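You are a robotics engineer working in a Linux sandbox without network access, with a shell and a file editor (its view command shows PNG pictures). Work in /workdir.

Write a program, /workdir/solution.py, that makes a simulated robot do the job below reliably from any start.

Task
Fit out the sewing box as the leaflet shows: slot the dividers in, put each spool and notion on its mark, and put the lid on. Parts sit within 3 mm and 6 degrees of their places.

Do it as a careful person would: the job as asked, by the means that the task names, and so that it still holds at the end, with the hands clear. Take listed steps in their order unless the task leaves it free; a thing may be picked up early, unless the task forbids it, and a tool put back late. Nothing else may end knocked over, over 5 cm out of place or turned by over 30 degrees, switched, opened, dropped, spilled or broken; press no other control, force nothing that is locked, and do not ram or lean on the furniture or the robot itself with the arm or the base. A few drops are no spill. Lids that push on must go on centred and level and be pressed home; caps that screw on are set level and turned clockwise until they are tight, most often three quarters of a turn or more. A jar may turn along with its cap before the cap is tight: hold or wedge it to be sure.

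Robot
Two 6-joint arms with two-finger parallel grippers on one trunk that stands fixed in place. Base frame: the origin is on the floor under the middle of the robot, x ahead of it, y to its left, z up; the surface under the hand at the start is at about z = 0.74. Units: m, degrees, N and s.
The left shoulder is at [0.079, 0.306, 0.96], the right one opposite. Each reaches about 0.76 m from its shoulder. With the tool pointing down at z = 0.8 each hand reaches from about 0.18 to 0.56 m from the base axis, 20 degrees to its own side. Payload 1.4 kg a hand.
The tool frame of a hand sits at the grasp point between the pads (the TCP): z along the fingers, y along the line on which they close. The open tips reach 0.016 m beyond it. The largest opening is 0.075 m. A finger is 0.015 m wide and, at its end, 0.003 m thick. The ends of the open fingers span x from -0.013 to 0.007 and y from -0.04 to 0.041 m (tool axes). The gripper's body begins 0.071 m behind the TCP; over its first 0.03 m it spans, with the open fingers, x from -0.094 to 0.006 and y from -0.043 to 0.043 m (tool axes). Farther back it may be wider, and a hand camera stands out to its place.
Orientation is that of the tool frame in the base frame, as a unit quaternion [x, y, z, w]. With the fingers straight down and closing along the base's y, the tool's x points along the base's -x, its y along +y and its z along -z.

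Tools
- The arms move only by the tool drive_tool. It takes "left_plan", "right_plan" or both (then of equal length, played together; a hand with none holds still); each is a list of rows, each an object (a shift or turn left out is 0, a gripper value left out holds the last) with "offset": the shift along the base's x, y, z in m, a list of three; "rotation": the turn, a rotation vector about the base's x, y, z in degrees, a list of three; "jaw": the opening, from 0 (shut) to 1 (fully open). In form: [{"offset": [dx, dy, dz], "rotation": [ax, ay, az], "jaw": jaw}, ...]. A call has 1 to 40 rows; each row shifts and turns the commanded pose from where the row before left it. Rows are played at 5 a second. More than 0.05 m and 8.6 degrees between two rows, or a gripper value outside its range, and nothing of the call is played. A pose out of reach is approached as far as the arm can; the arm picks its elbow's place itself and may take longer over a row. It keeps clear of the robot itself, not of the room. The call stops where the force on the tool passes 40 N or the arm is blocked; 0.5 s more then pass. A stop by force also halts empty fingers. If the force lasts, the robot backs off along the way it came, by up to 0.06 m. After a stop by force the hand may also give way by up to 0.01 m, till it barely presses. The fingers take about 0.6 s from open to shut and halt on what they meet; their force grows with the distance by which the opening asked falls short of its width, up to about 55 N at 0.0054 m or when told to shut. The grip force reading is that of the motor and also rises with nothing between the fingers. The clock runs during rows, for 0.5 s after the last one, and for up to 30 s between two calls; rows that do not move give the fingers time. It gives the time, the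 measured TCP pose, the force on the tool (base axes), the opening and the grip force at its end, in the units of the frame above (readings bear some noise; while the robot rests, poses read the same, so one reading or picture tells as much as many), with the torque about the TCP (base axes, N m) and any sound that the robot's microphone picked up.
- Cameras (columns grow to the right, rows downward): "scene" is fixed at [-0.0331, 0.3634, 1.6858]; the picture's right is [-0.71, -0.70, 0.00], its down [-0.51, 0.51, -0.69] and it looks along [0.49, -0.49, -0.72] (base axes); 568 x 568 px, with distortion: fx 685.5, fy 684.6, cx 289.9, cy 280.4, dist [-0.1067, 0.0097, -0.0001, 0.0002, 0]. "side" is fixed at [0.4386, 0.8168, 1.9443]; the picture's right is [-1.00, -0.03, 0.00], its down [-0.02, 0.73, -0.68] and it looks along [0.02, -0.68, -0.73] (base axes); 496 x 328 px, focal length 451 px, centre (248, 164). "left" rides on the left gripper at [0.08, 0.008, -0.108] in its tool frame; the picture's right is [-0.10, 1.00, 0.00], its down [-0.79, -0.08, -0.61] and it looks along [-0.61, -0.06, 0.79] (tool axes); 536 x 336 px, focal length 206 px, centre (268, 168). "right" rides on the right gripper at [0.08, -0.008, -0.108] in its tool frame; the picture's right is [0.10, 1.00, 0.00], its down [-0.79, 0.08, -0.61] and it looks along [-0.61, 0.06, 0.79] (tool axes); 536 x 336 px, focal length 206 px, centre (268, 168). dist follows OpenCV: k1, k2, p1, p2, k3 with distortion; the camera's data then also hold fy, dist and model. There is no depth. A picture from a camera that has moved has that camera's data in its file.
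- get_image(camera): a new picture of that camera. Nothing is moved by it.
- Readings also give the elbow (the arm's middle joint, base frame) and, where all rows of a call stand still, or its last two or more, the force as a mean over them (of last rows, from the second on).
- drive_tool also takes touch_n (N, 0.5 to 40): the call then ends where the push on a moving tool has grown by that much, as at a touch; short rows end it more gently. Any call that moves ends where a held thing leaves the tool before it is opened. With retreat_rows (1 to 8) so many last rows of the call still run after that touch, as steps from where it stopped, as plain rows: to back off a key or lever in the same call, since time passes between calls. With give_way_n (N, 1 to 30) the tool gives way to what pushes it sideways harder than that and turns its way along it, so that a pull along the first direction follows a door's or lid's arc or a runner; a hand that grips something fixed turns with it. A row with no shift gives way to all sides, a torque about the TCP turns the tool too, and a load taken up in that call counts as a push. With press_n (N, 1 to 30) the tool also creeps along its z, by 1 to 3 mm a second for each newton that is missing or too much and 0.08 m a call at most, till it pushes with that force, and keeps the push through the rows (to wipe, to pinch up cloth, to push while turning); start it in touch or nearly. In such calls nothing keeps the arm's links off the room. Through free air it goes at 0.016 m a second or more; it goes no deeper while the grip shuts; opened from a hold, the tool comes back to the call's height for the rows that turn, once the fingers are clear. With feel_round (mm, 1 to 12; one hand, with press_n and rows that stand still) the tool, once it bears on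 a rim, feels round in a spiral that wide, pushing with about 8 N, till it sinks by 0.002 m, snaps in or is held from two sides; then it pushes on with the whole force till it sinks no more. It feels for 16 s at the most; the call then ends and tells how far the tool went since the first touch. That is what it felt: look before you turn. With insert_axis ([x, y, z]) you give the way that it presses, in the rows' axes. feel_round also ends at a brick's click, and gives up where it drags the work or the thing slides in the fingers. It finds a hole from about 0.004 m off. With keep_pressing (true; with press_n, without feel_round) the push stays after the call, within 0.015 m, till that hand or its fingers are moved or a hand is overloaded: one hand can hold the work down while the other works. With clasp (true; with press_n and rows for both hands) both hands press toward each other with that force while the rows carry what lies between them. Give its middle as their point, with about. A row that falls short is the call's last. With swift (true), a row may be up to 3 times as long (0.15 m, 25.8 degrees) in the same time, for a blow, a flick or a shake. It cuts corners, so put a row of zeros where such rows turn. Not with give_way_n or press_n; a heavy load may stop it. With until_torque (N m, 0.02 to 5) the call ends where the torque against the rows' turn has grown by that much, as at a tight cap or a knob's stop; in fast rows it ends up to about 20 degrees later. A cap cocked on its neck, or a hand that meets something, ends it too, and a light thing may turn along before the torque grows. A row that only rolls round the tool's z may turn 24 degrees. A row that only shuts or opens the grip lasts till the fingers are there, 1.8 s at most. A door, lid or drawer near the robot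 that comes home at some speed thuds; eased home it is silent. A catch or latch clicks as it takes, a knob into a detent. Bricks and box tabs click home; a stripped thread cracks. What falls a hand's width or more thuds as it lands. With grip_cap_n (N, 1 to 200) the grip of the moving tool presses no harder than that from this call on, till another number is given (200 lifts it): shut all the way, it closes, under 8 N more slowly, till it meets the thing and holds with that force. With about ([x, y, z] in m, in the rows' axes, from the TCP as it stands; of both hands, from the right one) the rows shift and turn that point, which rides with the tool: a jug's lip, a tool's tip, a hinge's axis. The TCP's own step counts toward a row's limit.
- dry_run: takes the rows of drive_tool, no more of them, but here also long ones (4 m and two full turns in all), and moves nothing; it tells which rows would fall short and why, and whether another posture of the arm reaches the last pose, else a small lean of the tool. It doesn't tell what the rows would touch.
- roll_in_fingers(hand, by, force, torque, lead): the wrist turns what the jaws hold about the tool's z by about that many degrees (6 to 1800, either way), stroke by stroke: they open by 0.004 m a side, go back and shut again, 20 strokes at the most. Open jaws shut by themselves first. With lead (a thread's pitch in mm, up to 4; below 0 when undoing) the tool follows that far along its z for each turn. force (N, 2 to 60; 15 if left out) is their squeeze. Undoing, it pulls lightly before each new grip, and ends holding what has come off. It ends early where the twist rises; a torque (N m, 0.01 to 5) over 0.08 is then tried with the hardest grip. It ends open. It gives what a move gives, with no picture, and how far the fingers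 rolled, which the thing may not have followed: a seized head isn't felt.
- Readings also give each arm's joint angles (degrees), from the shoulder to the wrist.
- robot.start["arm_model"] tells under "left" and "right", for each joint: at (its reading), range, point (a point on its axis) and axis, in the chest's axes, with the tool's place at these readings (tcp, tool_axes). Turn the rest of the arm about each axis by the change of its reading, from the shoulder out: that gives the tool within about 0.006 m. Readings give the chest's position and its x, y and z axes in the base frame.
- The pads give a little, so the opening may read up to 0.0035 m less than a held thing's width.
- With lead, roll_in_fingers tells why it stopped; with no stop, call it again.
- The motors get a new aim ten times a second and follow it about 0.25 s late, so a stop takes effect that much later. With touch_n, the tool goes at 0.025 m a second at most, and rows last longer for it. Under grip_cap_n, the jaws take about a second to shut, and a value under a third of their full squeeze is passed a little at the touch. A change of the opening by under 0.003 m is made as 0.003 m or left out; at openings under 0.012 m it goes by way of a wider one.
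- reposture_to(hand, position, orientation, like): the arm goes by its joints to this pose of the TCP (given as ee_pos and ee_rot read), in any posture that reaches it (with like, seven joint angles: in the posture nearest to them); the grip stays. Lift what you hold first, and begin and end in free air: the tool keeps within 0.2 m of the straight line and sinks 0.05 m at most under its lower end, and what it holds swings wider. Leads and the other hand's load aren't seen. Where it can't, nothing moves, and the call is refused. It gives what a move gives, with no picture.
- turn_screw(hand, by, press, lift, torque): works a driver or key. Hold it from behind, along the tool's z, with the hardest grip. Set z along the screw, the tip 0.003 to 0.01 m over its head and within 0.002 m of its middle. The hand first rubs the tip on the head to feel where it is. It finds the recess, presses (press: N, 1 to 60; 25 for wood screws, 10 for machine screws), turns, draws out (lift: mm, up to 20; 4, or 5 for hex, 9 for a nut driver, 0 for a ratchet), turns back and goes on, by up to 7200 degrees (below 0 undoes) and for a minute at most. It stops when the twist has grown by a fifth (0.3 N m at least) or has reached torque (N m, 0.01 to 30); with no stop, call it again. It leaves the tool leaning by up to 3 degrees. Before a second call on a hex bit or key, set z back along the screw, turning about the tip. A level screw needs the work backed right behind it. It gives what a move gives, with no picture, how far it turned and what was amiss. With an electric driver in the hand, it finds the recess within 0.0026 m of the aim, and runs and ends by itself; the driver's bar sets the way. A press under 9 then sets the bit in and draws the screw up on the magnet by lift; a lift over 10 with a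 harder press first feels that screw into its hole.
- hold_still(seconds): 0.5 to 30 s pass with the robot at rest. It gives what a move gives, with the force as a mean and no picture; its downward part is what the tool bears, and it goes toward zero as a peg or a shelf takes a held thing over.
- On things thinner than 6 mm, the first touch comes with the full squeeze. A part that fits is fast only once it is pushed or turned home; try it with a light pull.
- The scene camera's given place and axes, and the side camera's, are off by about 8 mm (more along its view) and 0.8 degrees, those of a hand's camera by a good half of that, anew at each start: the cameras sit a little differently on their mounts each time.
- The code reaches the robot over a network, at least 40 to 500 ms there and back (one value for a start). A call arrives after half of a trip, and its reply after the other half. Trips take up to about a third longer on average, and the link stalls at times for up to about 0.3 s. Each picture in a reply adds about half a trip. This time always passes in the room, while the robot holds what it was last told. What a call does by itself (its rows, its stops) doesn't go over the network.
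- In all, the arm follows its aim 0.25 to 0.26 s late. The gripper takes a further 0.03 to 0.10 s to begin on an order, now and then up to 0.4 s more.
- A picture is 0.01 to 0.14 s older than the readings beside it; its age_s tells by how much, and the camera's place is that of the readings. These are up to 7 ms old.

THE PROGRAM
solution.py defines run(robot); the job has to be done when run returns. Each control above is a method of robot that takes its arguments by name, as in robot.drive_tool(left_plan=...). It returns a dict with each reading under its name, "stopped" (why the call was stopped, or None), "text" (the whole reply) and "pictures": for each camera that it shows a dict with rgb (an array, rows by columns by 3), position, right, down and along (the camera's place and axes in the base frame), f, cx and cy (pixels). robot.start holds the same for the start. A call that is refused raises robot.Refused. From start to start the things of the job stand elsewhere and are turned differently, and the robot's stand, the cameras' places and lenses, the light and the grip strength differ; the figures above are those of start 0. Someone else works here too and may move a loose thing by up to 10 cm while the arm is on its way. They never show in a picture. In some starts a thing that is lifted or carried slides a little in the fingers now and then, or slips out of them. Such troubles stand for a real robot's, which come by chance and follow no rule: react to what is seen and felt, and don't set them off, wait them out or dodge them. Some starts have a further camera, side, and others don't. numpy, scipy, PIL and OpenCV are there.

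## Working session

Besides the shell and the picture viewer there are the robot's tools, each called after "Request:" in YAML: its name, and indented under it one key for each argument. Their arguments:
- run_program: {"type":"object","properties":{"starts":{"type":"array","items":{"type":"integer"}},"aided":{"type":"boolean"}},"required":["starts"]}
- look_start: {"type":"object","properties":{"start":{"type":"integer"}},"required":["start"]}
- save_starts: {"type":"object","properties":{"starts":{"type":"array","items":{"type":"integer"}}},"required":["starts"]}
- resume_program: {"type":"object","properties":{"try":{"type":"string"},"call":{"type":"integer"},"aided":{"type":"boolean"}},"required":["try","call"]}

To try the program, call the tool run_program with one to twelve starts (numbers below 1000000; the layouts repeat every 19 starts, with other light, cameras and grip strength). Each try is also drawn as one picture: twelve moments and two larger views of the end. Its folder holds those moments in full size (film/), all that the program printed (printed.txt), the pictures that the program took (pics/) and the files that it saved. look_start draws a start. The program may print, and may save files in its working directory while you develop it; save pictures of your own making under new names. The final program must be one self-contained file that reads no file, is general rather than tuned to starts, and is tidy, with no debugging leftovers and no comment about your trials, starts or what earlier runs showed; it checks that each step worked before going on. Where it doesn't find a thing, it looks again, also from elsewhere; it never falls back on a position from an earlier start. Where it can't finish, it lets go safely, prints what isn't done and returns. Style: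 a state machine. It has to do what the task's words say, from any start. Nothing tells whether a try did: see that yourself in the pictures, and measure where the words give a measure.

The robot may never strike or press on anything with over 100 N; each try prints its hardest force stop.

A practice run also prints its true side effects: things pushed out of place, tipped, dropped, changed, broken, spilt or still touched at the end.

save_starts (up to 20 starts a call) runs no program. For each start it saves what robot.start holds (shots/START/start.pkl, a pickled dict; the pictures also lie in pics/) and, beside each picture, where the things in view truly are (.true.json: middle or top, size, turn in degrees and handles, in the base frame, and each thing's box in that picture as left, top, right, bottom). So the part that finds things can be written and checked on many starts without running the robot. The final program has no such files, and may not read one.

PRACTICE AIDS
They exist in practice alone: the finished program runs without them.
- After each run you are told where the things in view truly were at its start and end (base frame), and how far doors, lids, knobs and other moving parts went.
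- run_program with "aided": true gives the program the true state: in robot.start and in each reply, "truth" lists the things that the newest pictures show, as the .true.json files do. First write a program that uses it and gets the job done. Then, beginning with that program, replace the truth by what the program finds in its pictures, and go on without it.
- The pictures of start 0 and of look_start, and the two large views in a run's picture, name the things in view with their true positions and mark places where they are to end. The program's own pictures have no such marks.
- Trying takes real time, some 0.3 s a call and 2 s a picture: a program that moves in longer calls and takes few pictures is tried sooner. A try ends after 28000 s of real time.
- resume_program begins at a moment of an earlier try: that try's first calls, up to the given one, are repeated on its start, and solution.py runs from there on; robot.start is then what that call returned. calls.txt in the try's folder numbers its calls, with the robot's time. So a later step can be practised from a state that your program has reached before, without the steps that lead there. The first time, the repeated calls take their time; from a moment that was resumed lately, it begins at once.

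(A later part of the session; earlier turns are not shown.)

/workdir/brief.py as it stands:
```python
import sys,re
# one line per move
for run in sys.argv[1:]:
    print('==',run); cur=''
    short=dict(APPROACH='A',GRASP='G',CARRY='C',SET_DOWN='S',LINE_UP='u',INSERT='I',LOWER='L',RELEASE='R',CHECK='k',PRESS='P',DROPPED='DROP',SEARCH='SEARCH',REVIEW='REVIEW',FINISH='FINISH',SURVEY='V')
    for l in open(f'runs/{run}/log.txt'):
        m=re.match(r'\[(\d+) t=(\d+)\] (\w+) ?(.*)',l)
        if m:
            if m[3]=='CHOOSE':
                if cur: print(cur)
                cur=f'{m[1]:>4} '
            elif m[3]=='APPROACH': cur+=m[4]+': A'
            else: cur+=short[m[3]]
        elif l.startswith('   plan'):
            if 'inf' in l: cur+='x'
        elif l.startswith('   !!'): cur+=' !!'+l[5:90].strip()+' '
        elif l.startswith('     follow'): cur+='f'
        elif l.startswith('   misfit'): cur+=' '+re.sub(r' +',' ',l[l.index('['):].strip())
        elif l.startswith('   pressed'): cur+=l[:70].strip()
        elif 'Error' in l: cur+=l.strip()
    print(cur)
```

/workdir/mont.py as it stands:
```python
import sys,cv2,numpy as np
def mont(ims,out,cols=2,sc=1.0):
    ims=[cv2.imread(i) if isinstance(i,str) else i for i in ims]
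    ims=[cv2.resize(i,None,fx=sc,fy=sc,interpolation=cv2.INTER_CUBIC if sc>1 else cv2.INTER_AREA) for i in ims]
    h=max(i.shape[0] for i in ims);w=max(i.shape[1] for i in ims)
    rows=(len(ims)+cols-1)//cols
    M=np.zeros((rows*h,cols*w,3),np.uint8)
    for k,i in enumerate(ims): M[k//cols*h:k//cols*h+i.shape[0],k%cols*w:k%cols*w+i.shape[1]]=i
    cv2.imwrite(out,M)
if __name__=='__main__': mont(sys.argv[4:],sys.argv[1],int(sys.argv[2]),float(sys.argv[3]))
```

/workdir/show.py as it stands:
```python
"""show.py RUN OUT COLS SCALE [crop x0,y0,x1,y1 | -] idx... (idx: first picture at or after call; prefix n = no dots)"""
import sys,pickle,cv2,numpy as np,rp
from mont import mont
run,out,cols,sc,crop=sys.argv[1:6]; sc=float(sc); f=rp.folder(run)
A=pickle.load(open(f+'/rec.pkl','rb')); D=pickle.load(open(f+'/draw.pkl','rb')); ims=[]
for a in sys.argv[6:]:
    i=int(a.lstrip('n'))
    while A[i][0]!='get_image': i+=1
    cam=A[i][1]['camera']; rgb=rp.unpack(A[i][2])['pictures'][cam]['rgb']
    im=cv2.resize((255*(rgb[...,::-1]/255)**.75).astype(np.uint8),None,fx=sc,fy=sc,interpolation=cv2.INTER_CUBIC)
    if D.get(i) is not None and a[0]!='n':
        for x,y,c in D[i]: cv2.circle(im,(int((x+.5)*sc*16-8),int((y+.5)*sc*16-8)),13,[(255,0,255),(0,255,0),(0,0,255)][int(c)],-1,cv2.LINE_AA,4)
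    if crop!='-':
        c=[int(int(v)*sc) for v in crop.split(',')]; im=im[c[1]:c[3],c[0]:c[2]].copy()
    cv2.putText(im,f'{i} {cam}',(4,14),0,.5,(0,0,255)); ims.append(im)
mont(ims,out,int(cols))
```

View /workdir/v/a.png

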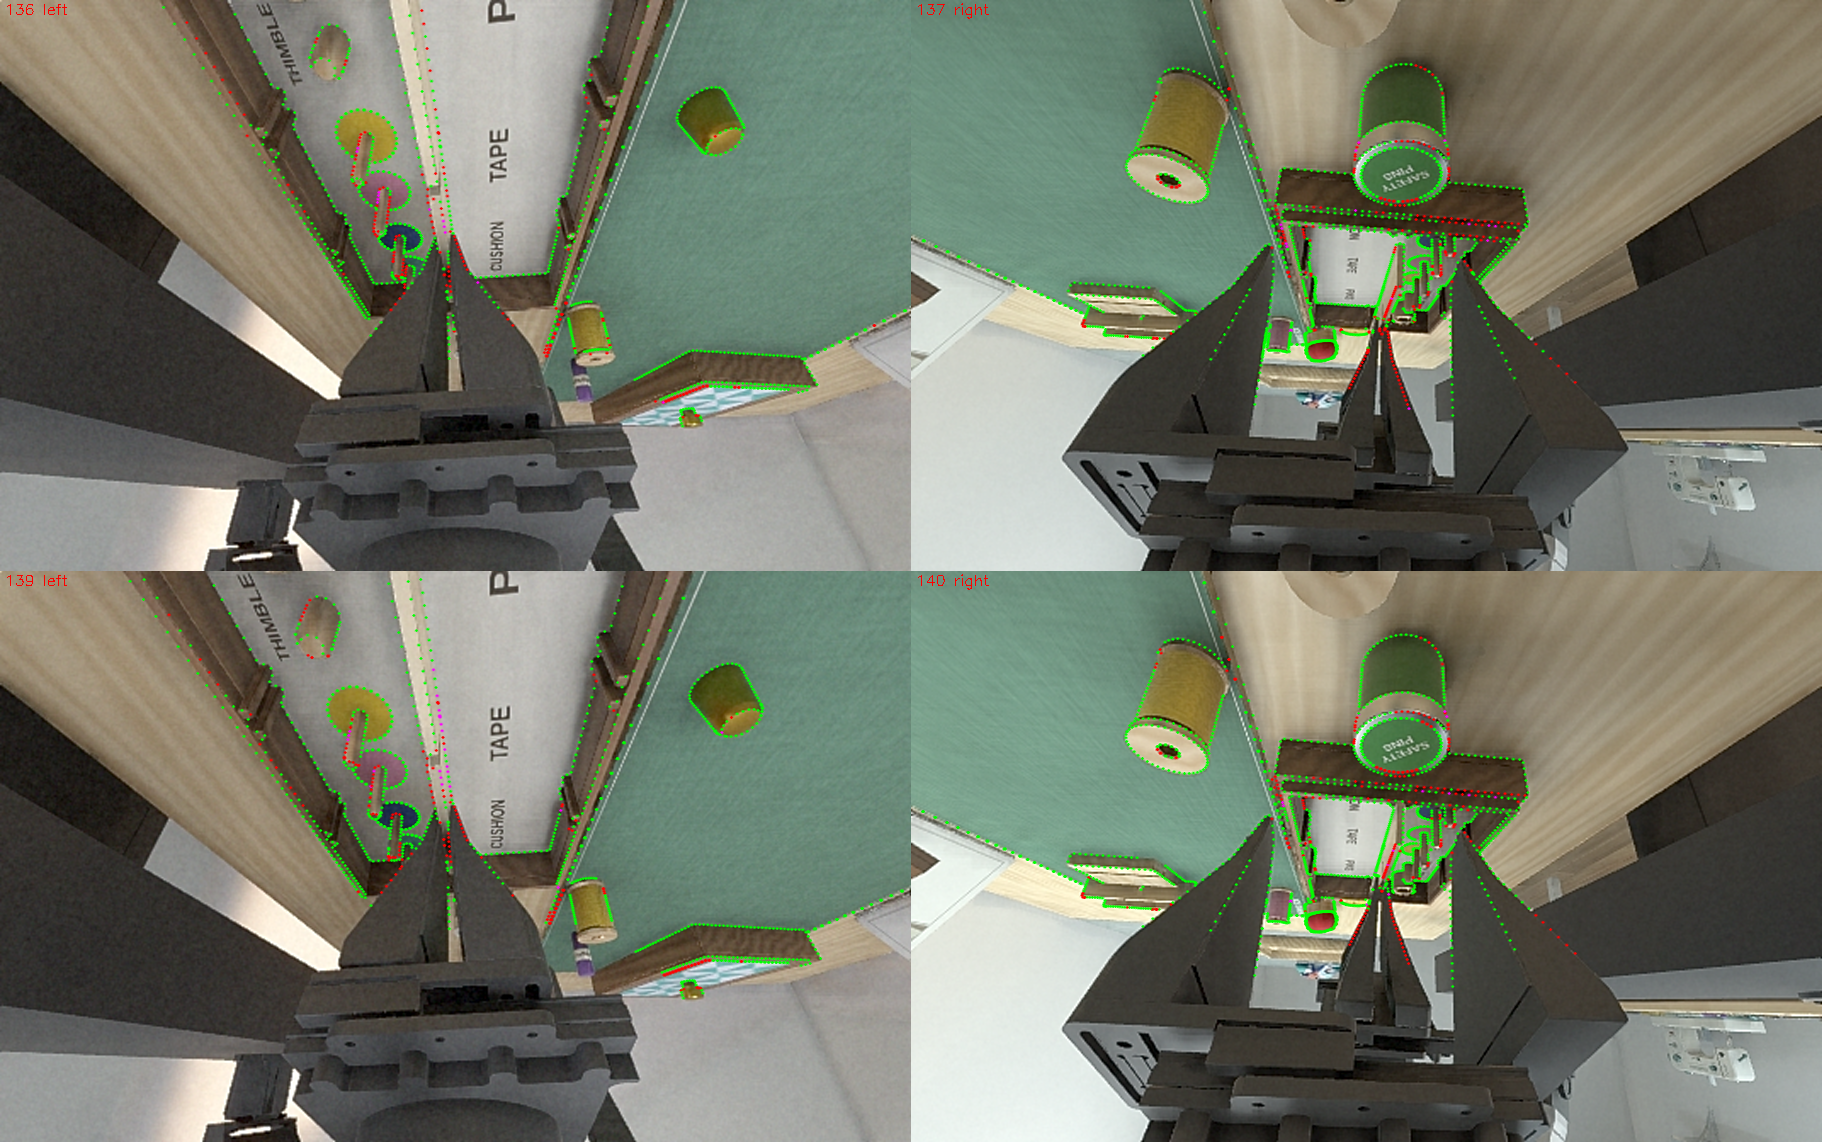

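```bash
cd /workdir; python show.py 015_start1 v/a.png 4 5 210,0,310,200 n136 136 n139 139; python show.py 015_start1 v/b.png 4 5 225,90,325,230 n137 137 n140 140; python mont.py v/a.png 1 0.9 v/a.png v/b.png
```

```text
(no output)
```

View /workdir/v/a.png

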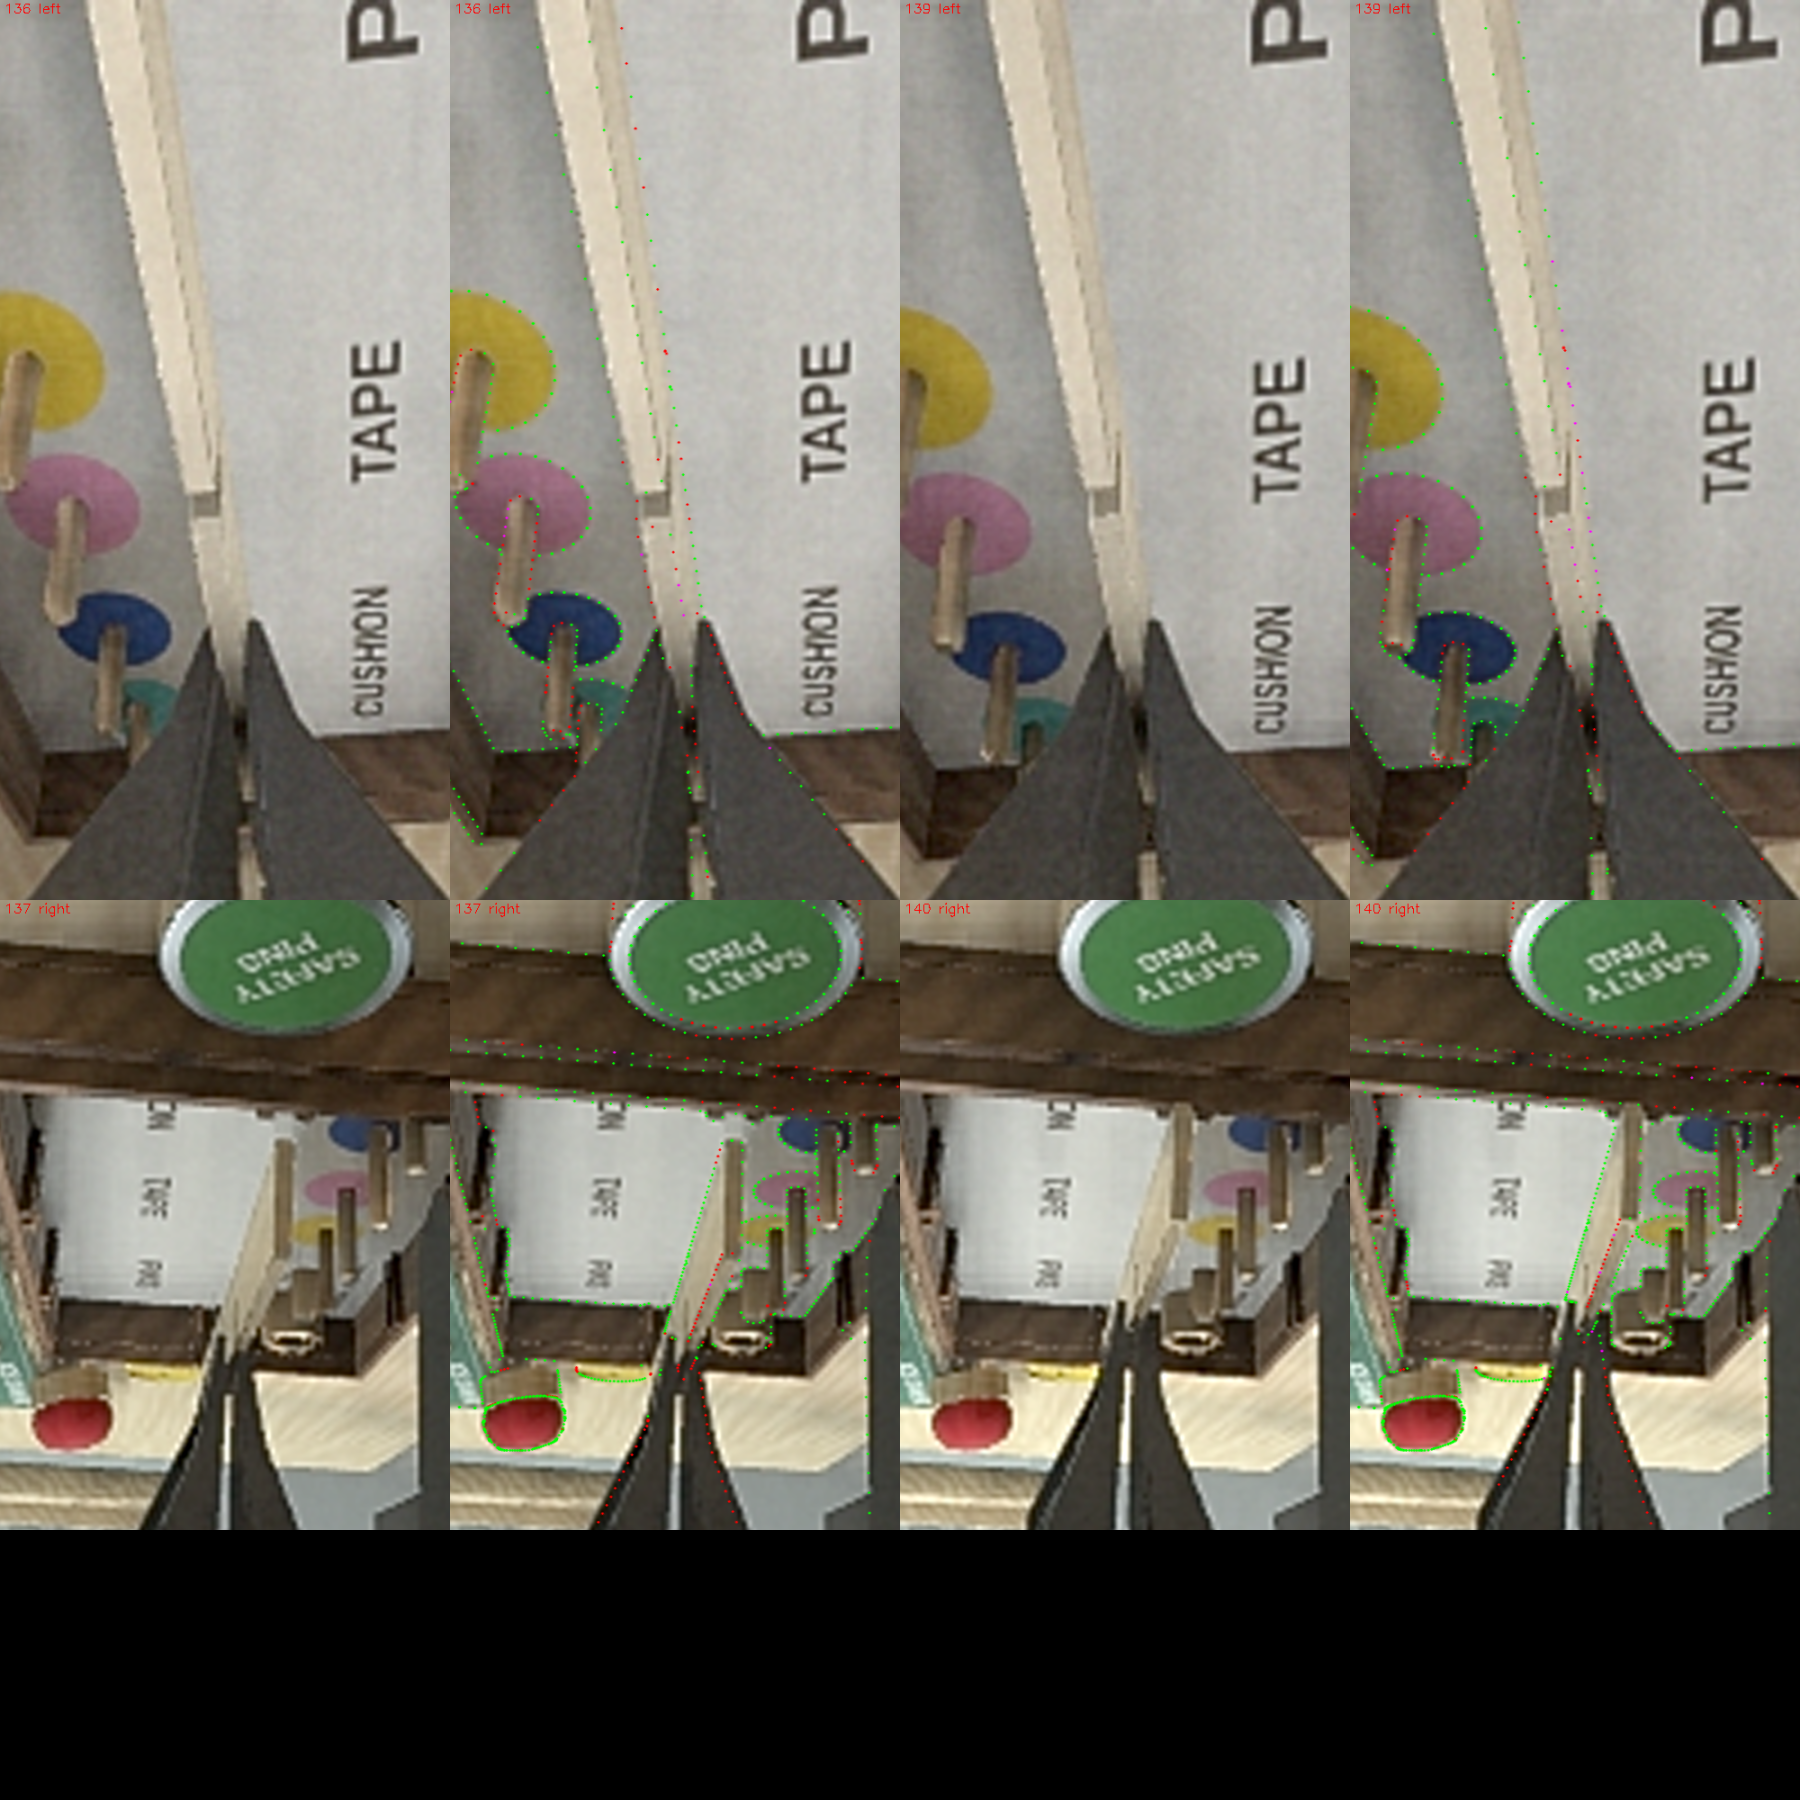

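```bash
cd /workdir; python show.py 015_start5 v/a.png 4 2.2 160,20,380,240 313 315 317 322 325 329 332 337 342 348; python brief.py 015_start5 015_start2 | cut -c1-200
```

```text
== 015_start5
V
  18 pink spool: AffGCSRk
  40 needle case: AG !!stopped in row 8 (right hand): the held thing left the tool; the commanded pose is n DROP
  54 needle case: AGCSRk
  76 box: AGCSRk
  98 long divider: AGCuILRk [-0.1 -0.7 -0.5] 0.5 deg 0.7
 137 first short divider: AGCuILRk [ 0.3 -0.2 -0. ] 0.8 deg 0.3
 173 second short divider: AGCuILRk [-0.2 0.3 -0.2] 0.2 deg 0.0
 211 yellow spool: AGCuILRk [-0.4 0.5 0.2] 0.1 deg -39.5
 242 pink spool: AGCuILRk [-0.8 0.1 0.1] 0.4 deg 47.0
 277 blue spool: AGCuILRk [ 0.3 0.5 -0.2] 1.0 deg 7.2
 311 teal spool: AfGffCuffIffLKeyError: <<run_path>.Thing object at 0x7f3eecde9f90>
== 015_start2
V
  18 box: AGCSRk
  40 long divider: AfffGffCuILRk [-0.9 -0.2 -0.2] 0.6 deg -0.1
  75 xfirst short divider: AGCSfRk
  97 first short divider: AGffCuIuILRkff [ 0.2 -0. -0.1] 0.1 deg 0.2
 138 second short divider: AGCuffILRk [ 0.5 0.3 -0.2] 0.3 deg -0.2
 173 yellow spool: AGCuILRk [0.3 0.9 0. ] 0.6 deg -29.7
 200 pink spool: AGCuILRk [-0.7 -0.6 0.1] 0.7 deg 12.8
 229 blue spool: AGCuILRk [-0.3 0.3 -0.1] 1.2 deg 14.9
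 262 teal spool: AGCuILRk [0.6 0.8 0.3] 0.8 deg -45.5
 293 needle case: AGCuffILRkff [-0.2 -0.3 -0. ] 0.7 deg 55.1
 319 thimble: AGCuILRkf [ 1. -0.6 -0.6] 0.9 deg 0.3
 346 pin tin: AGCuILRk [ 0.5 -0.8 -0.3] 2.2 deg -49.6
 372 measuring tape: AGCuILRkff [ 1.5 -0.8 -0.3] 1.2 deg 70.6
 399 pincushion: AGCuIfLRk [-0.2 -0.4 -0.5] 0.9 deg -72.4
 426 REVIEW [-0.2 -0.2 -0.8] 0.3 deg -0.1 [ 0.1 0.1 -0.8] 0.3 deg 0.2 [ 0.1 0.4 -0.8] 0.4 deg -0.1 [ 0.2 0.6 -0.4] 0.7 deg -29.7 [ 0.1 -0.9 -0.3] 0.3 deg 12.8 [-0.4 -0.1 -0.3] 0.6 deg 15.0 [-0.5 0.1 -
 431 lid: AGCuKeyError: <<run_path>.Thing object at 0x7ff01bfadf90>
```

View /workdir/v/a.png

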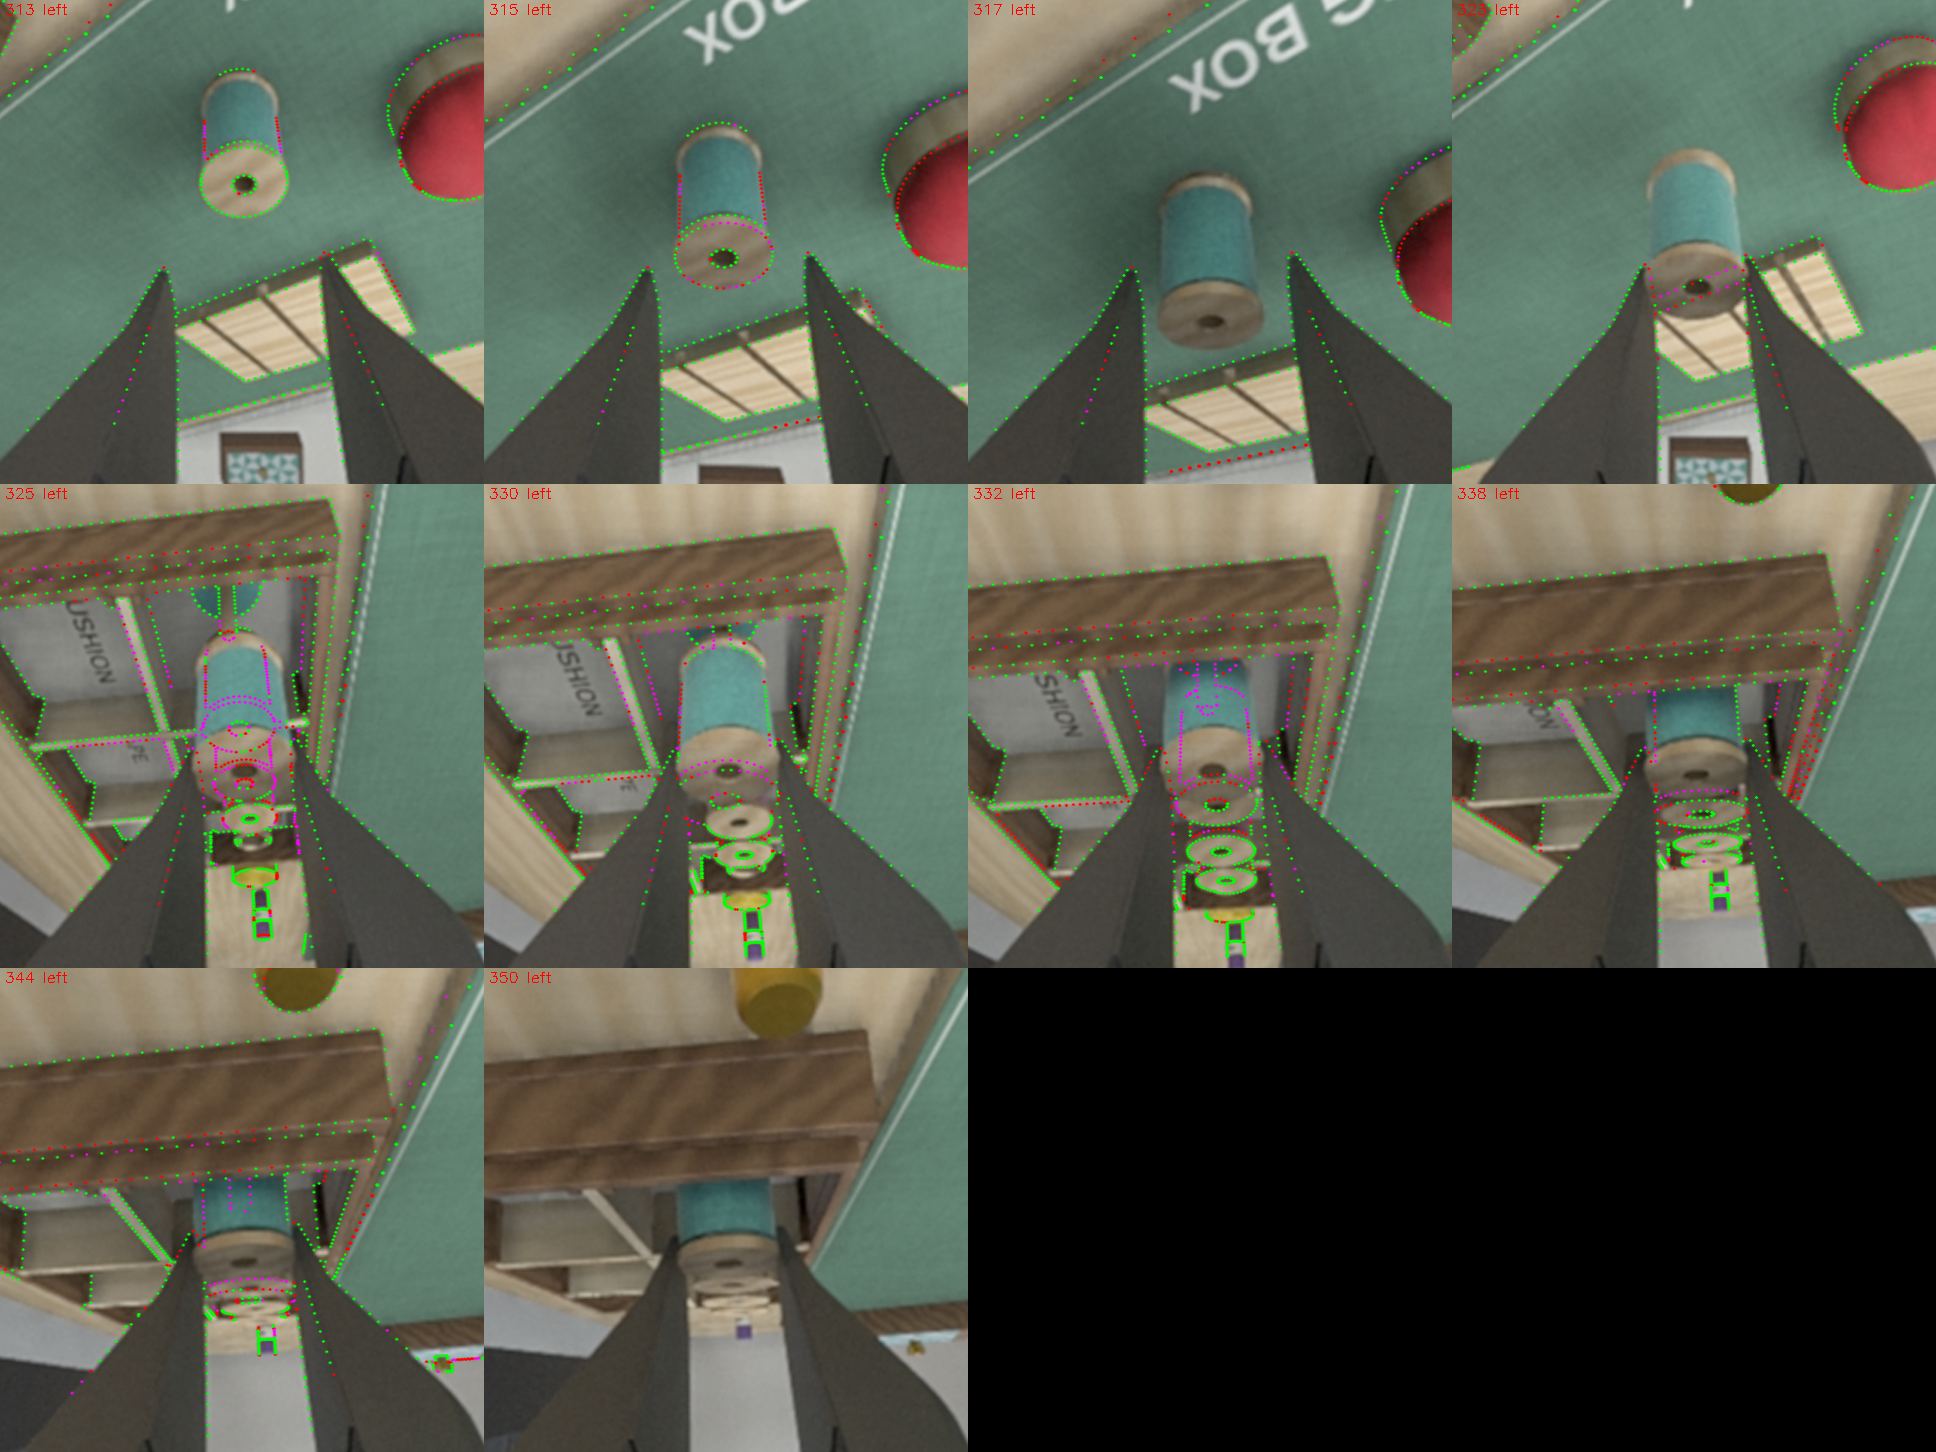

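```bash
cd /workdir; sed -n '/^\[18 /,/^\[33 /p;/^\[827 /,/^\[855 /p' runs/015_start1/log.txt | cut -c1-250; sed -n '/^\[40 /,/^\[66 /p' runs/015_start5/log.txt | cut -c1-200;  python show.py 015_start1 v/a.png 4 2 150,40,390,240 n24 n30 n833 n840; python show.py 015_start5 v/b.png 4 2 150,40,390,240 n46 n52 n60 n65;  python show.py 015_start2 v/c.png 2 1.79 - 451 452;  python -c "
import cv2,numpy as np
I=[cv2.imread(f'v/{k}.png')[:,:1918] for k in 'abc']; cv2.imwrite('v/a.png',np.vstack(I))"
```

```text
[18 t=31] CHOOSE 
   plan box spot 0.41 ('right', 24, array([-1.9, 69. , 28.7]), 18)
   plan pin tin spot 0.41 ('right', 55, array([-0.8, -0.6, 40.9]), 10)
[18 t=31] APPROACH pin tin
     look [('pin tin', 178, 0.78)]
     look [('pin tin', 199, 0.86)]
     look [('pin tin', 210, 0.82)]
[25 t=73] GRASP pin tin
   grasp miss [-0.2 -1.2 -0.2]
   width 38.4 39 17.2
   !! stopped in row 5 (right hand): the held thing left the tool; the commanded pose is now the measured one ['stopped in row 5 (right hand): the held thing left the tool; the commanded pose is now the measured one']
[29 t=83] DROPPED pin tin
     look []
[33 t=87] CHOOSE 
[827 t=1525] CHOOSE 
   plan pin tin final 0.00 ('left', 55, array([-0.4,  1. , 40.9]), 10)
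[827 t=1525] APPROACH pin tin
     look [('pin tin', 168, 0.73)]
     look [('pin tin', 190, 0.72)]
     look [('pin tin', 202, 0.72)]
[834 t=1547] GRASP pin tin
   grasp miss [-0.5 -0.2 -0.3]
   width 38.4 39 16.0
   !! stopped in row 7 (left hand): the held thing left the tool; the commanded pose is now the measured one ['stopped in row 7 (left hand): the held thing left the tool; the commanded pose is now the measured one']
[839 t=1559] DROPPED pin tin
     look []
[843 t=1564] CHOOSE 
   plan pin tin spot 2.68 ('right', 48, array([-4.4,  1.2, 38.9]), 50)
[843 t=1564] APPROACH pin tin
     look [('pin tin', 200, 0.82)]
     look [('pin tin', 191, 0.82)]
     look [('pin tin', 154, 0.82)]
[850 t=1585] GRASP pin tin
   grasp miss [-0.   0.3  0.3]
   width 38.199999999999996 39 16.2
     look [('pin tin', 144, 0.93)]
[856 t=1596] CARRY pin tin
[858 t=1608] SET_DOWN pin tin
     look [('pin tin', 143, 0.88)]
     look [('pin tin', 145, 0.94)]
[862 t=1614] RELEASE pin tin
[867 t=1623] CHECK pin tin
     look [('pin tin', 123, 0.67)]
[868 t=1623] CHOOSE 
   plan pin tin final 0.07 ('left', 55, array([ 2. ,  0.1, 40.6]), 20)
[868 t=1623] APPROACH pin tin
     look [('pin tin', 179, 0.84)]
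     look [('pin tin', 193, 0.84)]
     look [('pin tin', 199, 0.86)]
[875 t=1644] GRASP pin tin
   grasp miss [-0.5  0.1 -1. ]
   width 38.199999999999996 39 16.3
     look [('pin tin', 194, 0.71)]
[881 t=1656] CARRY pin tin
[882 t=1662] LINE_UP pin tin
     look [('box', 301, 0.76), ('pin tin', 194, 0.86)]
   seen [-1.2  1.3 56.  -1.2  1.3 56. ] [ 0.3 -0.9 -0.9]
   centred [ 0.   1.  33.2  0.   1.  33.2]
     look [('box', 333, 0.77), ('pin tin', 193, 0.85)]
   seen [ 0.3 -0.  33.2  0.3 -0.  33.2] [ 0.4 -0.1 -0.4]
[886 t=1666] INSERT pin tin
     look [('box', 339, 0.78), ('pin tin', 196, 0.87)]
   seen [-0.6 -0.2 19.2 -0.6 -0.2 19.2] [ 0.  -0.3 -0.2]
[888 t=1669] LOWER pin tin
   centred [0.3 0.4 2.9 0.3 0.4 2.9]
     look [('box', 362, 0.75), ('pin tin', 184, 0.84)]
   seen [-0.1 -0.   0.  -0.1 -0.   0. ] [-0.4 -0.4  1.4]
[891 t=1673] RELEASE pin tin
[896 t=1684] CHECK pin tin
     look [('box', 362, 0.76), ('pin tin', 174, 0.93)]
   misfit pin tin [0.4 0.9 0.1] 0.7 deg 41.4
[897 t=1684] CHOOSE 
   plan measuring tape final 0.43 ('left', 53.4, array([-1.6,  0.6, 23.8]), 10)
[897 t=1684] APPROACH measuring tape
     look [('measuring tape', 70, 0.7)]
     look [('measuring tape', 76, 0.69)]
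     look [('measuring tape', 82, 0.54)]
[903 t=1694] GRASP measuring tape
   grasp miss [-0.2  1.  -0.7]
   width 37.0 37.4 16.4
     look [('measuring tape', 71, 0.67)]
[907 t=1703] CARRY measuring tape
[908 t=1708] LINE_UP measuring tape
     look [('box', 243, 0.93), ('measuring tape', 71, 0.64)]
   seen [-0.4  2.1 55.3 -0.4  2.1 55.3] [-0.9 -0.2  0. ]
   centred [-1.8  0.6 31.9 -1.8  0.6 31.9]
     look [('box', 232, 0.87), ('measuring tape', 70, 0.71)]
   seen [-1.3  0.7 31.6 -1.3  0.7 31.6] [-0.6 -0.4  0. ]
[911 t=1710] INSERT measuring tape
     look [('box', 220, 0.89), ('measuring tape', 68, 0.71)]
   seen [ 0.2  0.4 19.4  0.2  0.4 19.4] [-0.4  0.8  0.2]
[913 t=1714] LOWER measuring tape
   centred [ 0.  -0.1  2.9  0.  -0.1  2.9]
     look [('box', 216, 0.83), ('measuring tape', 58, 0.82)]
   seen [-0.2 -0.6  1.6 -0.2 -0.6  1.6] [-0.1 -0.1  3.7]
     look [('box', 214, 0.87), ('measuring tape', 57, 0.82)]
   seen [-0.4 -0.6  1.8 -0.4 -0.6  1.8] [-0.6  1.   2.3]
     look [('box', 214, 0.87), ('measuring tape', 57, 0.76)]
   seen [-0.2 -0.7  1.7 -0.2 -0.7  1.7] [-0.8  0.7  7. ]
     look [('box', 210, 0.89), ('measuring tape', 54, 0.84)]
   seen [-0.2 -1.1  1.2 -0.2 -1.1  1.2] [-1.   0.4  9.7]
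[925 t=1731] RELEASE measuring tape
[930 t=1741] CHECK measuring tape
     look [('box', 284, 0.93), ('measuring tape', 58, 0.76)]
   misfit measuring tape [ 0.4  1.2 -0.3] 1.2 deg -71.0
[931 t=1741] CHOOSE 
   plan pincushion final 0.66 ('left', 62, array([ 0.,  0., 29.]), 0)
[931 t=1741] APPROACH pincushion
     look [('pincushion', 109, 0.87)]
     look [('pincushion', 134, 0.79)]
     look [('pincushion', 156, 0.66)]
[937 t=1753] GRASP pincushion
   grasp miss [-0.5 -0.9  0.2]
   width 45.8 46 11.0
     look [('pincushion', 149, 0.75)]
[941 t=1761] CARRY pincushion
[942 t=1768] LINE_UP pincushion
     look [('box', 241, 0.78), ('pincushion', 149, 0.64)]
   seen [-0.4 -0.5 53.9 -0.4 -0.5 53.9] [ 0.5  0.8 -0.3]
   centred [-0.7  1.7 31.4 -0.7  1.7 31.4]
     look [('box', 222, 0.9), ('pincushion', 133, 0.6)]
   seen [-1.5  0.4 31.6 -1.5  0.4 31.6] [-0.7  0.6 -0.3]
[945 t=1771] INSERT pincushion
     look [('box', 212, 0.83), ('pincushion', 134, 0.59)]
   seen [-0.2  1.3 18.4 -0.2  1.3 18.4] [ 0.1 -0.7 -0.4]
[947 t=1774] LOWER pincushion
   centred [-0.1 -0.4  4.1 -0.1 -0.4  4.1]
     look [('box', 196, 0.85), ('pincushion', 140, 0.62)]
   seen [ 1.  -0.7  2.8  1.  -0.7  2.8] [-0.8  0.6  2.2]
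     look [('box', 201, 0.86), ('pincushion', 137, 0.64)]
   seen [ 0.2 -0.8  2.9  0.2 -0.8  2.9] [-1.4  1.2  1.9]
     look [('box', 205, 0.87), ('pincushion', 134, 0.56)]
   seen [-0.2 -1.1  1.8 -0.2 -1.1  1.8] [-0.7  1.   4.4]
     look [('box', 198, 0.81), ('pincushion', 121, 0.6)]
   seen [-0.2 -0.4  0.1 -0.2 -0.4  0.1] [1.6 0.  6.6]
[959 t=1792] RELEASE pincushion
[964 t=1802] CHECK pincushion
     look [('box', 261, 0.84), ('pincushion', 115, 0.48)]
   misfit pincushion [-0.2 -0.3 -0.1] 0.4 deg 86.3
[965 t=1802] CHOOSE 
[965 t=1802] REVIEW pincushion
     look [('box', 431, 0.72)]
     look [('box', 248, 0.82)]
   misfit long divider [ 0.  -0.2 -0.8] 1.8 deg 0.1
   misfit first short divider [ 0.5 -0.3 -0.6] 0.2 deg 0.1
   misfit second short divider [ 0.3 -0.1 -0.7] 0.3 deg -0.0
   misfit yellow spool [ 0.2 -0.1 -0.5] 1.0 deg -56.2
   misfit pink spool [ 0.4  0.1 -0.4] 0.3 deg 39.6
   misfit blue spool [ 0.1 -0.2 -0.6] 0.6 deg 4.5
   misfit teal spool [-0.1  0.1 -0.4] 0.6 deg -8.6
   misfit needle case [-0.8  0.3 -0.4] 0.1 deg -33.1
   misfit thimble [ 1.  -0.9 -0.3] 1.3 deg -49.7
   misfit pin tin [0.5 1.1 0.1] 0.2 deg 41.4
   misfit measuring tape [-0.   1.6 -0.1] 0.8 deg -71.0
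   misfit pincushion [-0.6  0.4  0.3] 0.5 deg 86.3
[970 t=1822] CHOOSE 
   plan lid final 0.79 ('right', 39.4, array([-0.5,  1.8, 55.7]), 18)
[970 t=1822] APPROACH lid
     look [('lid', 370, 0.67)]
     look [('lid', 387, 0.69)]
     look [('lid', 386, 0.65)]
[976 t=1835] GRASP lid
   grasp miss [ 0.7 -1.  -0. ]
   width 22.599999999999998 23.4 59.6
     look [('lid', 383, 0.7)]
[981 t=1844] CARRY lid
[983 t=1858] LINE_UP lid
     look [('box', 300, 0.58), ('lid', 523, 0.69), ('thimble', 11, 0.0)]
     follow thimble 11 0.84
   seen [-1.9  1.7 31.8 -2.5  2.6 32. ] [ 0.2  0.8 -1.3]
   centred [-0.7  0.2 12.9 -0.7  0.1 12.4]
     look [('box', 191, 0.53), ('lid', 549, 0.68)]
   seen [-0.6  0.4 12.5 -0.5  0.2 11.8] [ 0.8 -0.1 -0.4]
[991 t=1867] INSERT lid
     look [('box', 75, 0.89), ('lid', 525, 0.73)]
   seen [ 0.3  0.4 -0.1  0.2  0.6  0.2] [-0.7 -0.2 -0.5]
[994 t=1877] LOWER lid
     look [('box', 75, 1.0), ('lid', 526, 0.72)]
   seen [-0.1  0.5 -0.2 -0.1  0.5  0. ] [-0.8 -1.3  0. ]
[997 t=1880] RELEASE lid
[1002 t=1891] PRESS lid
     look [('lid', 544, 0.78)]
   pressed [-0.6 -0.4 -0.7] [ 0.2 -0.6 22.9] 0.123, 1.1349]
right joints allow a turn about the tool's z of: [110.0, -120.0]
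chest position: [-0.0002, -0.0003, 0.9601]
chest axes: [[1.0, 0.0, 0.0002], [0.0, 1.0, 0.0001], [-0.0002, -0.0001, 1.0]]
[1011 t=1914] CHECK lid
     look [('box', 0, 0.0), ('lid', 298, 0.58)]
   misfit lid [-0.8  0.8 -0.2] 0.3 deg -0.0
[1012 t=1914] CHOOSE 
[1012 t=1914] FINISH 
[40 t=103] CHOOSE 
   plan box spot 0.25 ('right', 24, array([  0.8, -69. ,  28.9]), 8)
   plan needle case spot 0.52 ('right', 32.4, array([-0.7, -0.7, 43.9]), 10)
[40 t=103] APPROACH needle case
     look [('needle case', 69, 0.89)]
     look [('needle case', 82, 0.9)]
     look [('needle case', 92, 0.86)]
[47 t=119] GRASP needle case
   grasp miss [-0.2  0.3 -0.7]
   width 15.8 16.4 16.5
   !! stopped in row 8 (right hand): the held thing left the tool; the commanded pose is now the measured one ['stopped in row 8 (right hand): the held thing left the tool; the commanded pose is now t
[50 t=127] DROPPED needle case
     look []
[54 t=131] CHOOSE 
   plan box spot 0.25 ('right', 24, array([  0.8, -69. ,  28.9]), 8)
   plan needle case spot 2.54 ('right', 32.4, array([-10. ,   0. ,  46.4]), 50)
[54 t=131] APPROACH needle case
     look [('needle case', 76, 0.98)]
     look [('needle case', 73, 0.98)]
     look [('needle case', 69, 0.9)]
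[60 t=143] GRASP needle case
   grasp miss [-0.7  0.5 -0.5]
   width 15.8 16.4 16.6
     look [('needle case', 53, 0.86)]
[65 t=152] CARRY needle case
[66 t=159] SET_DOWN needle case
```

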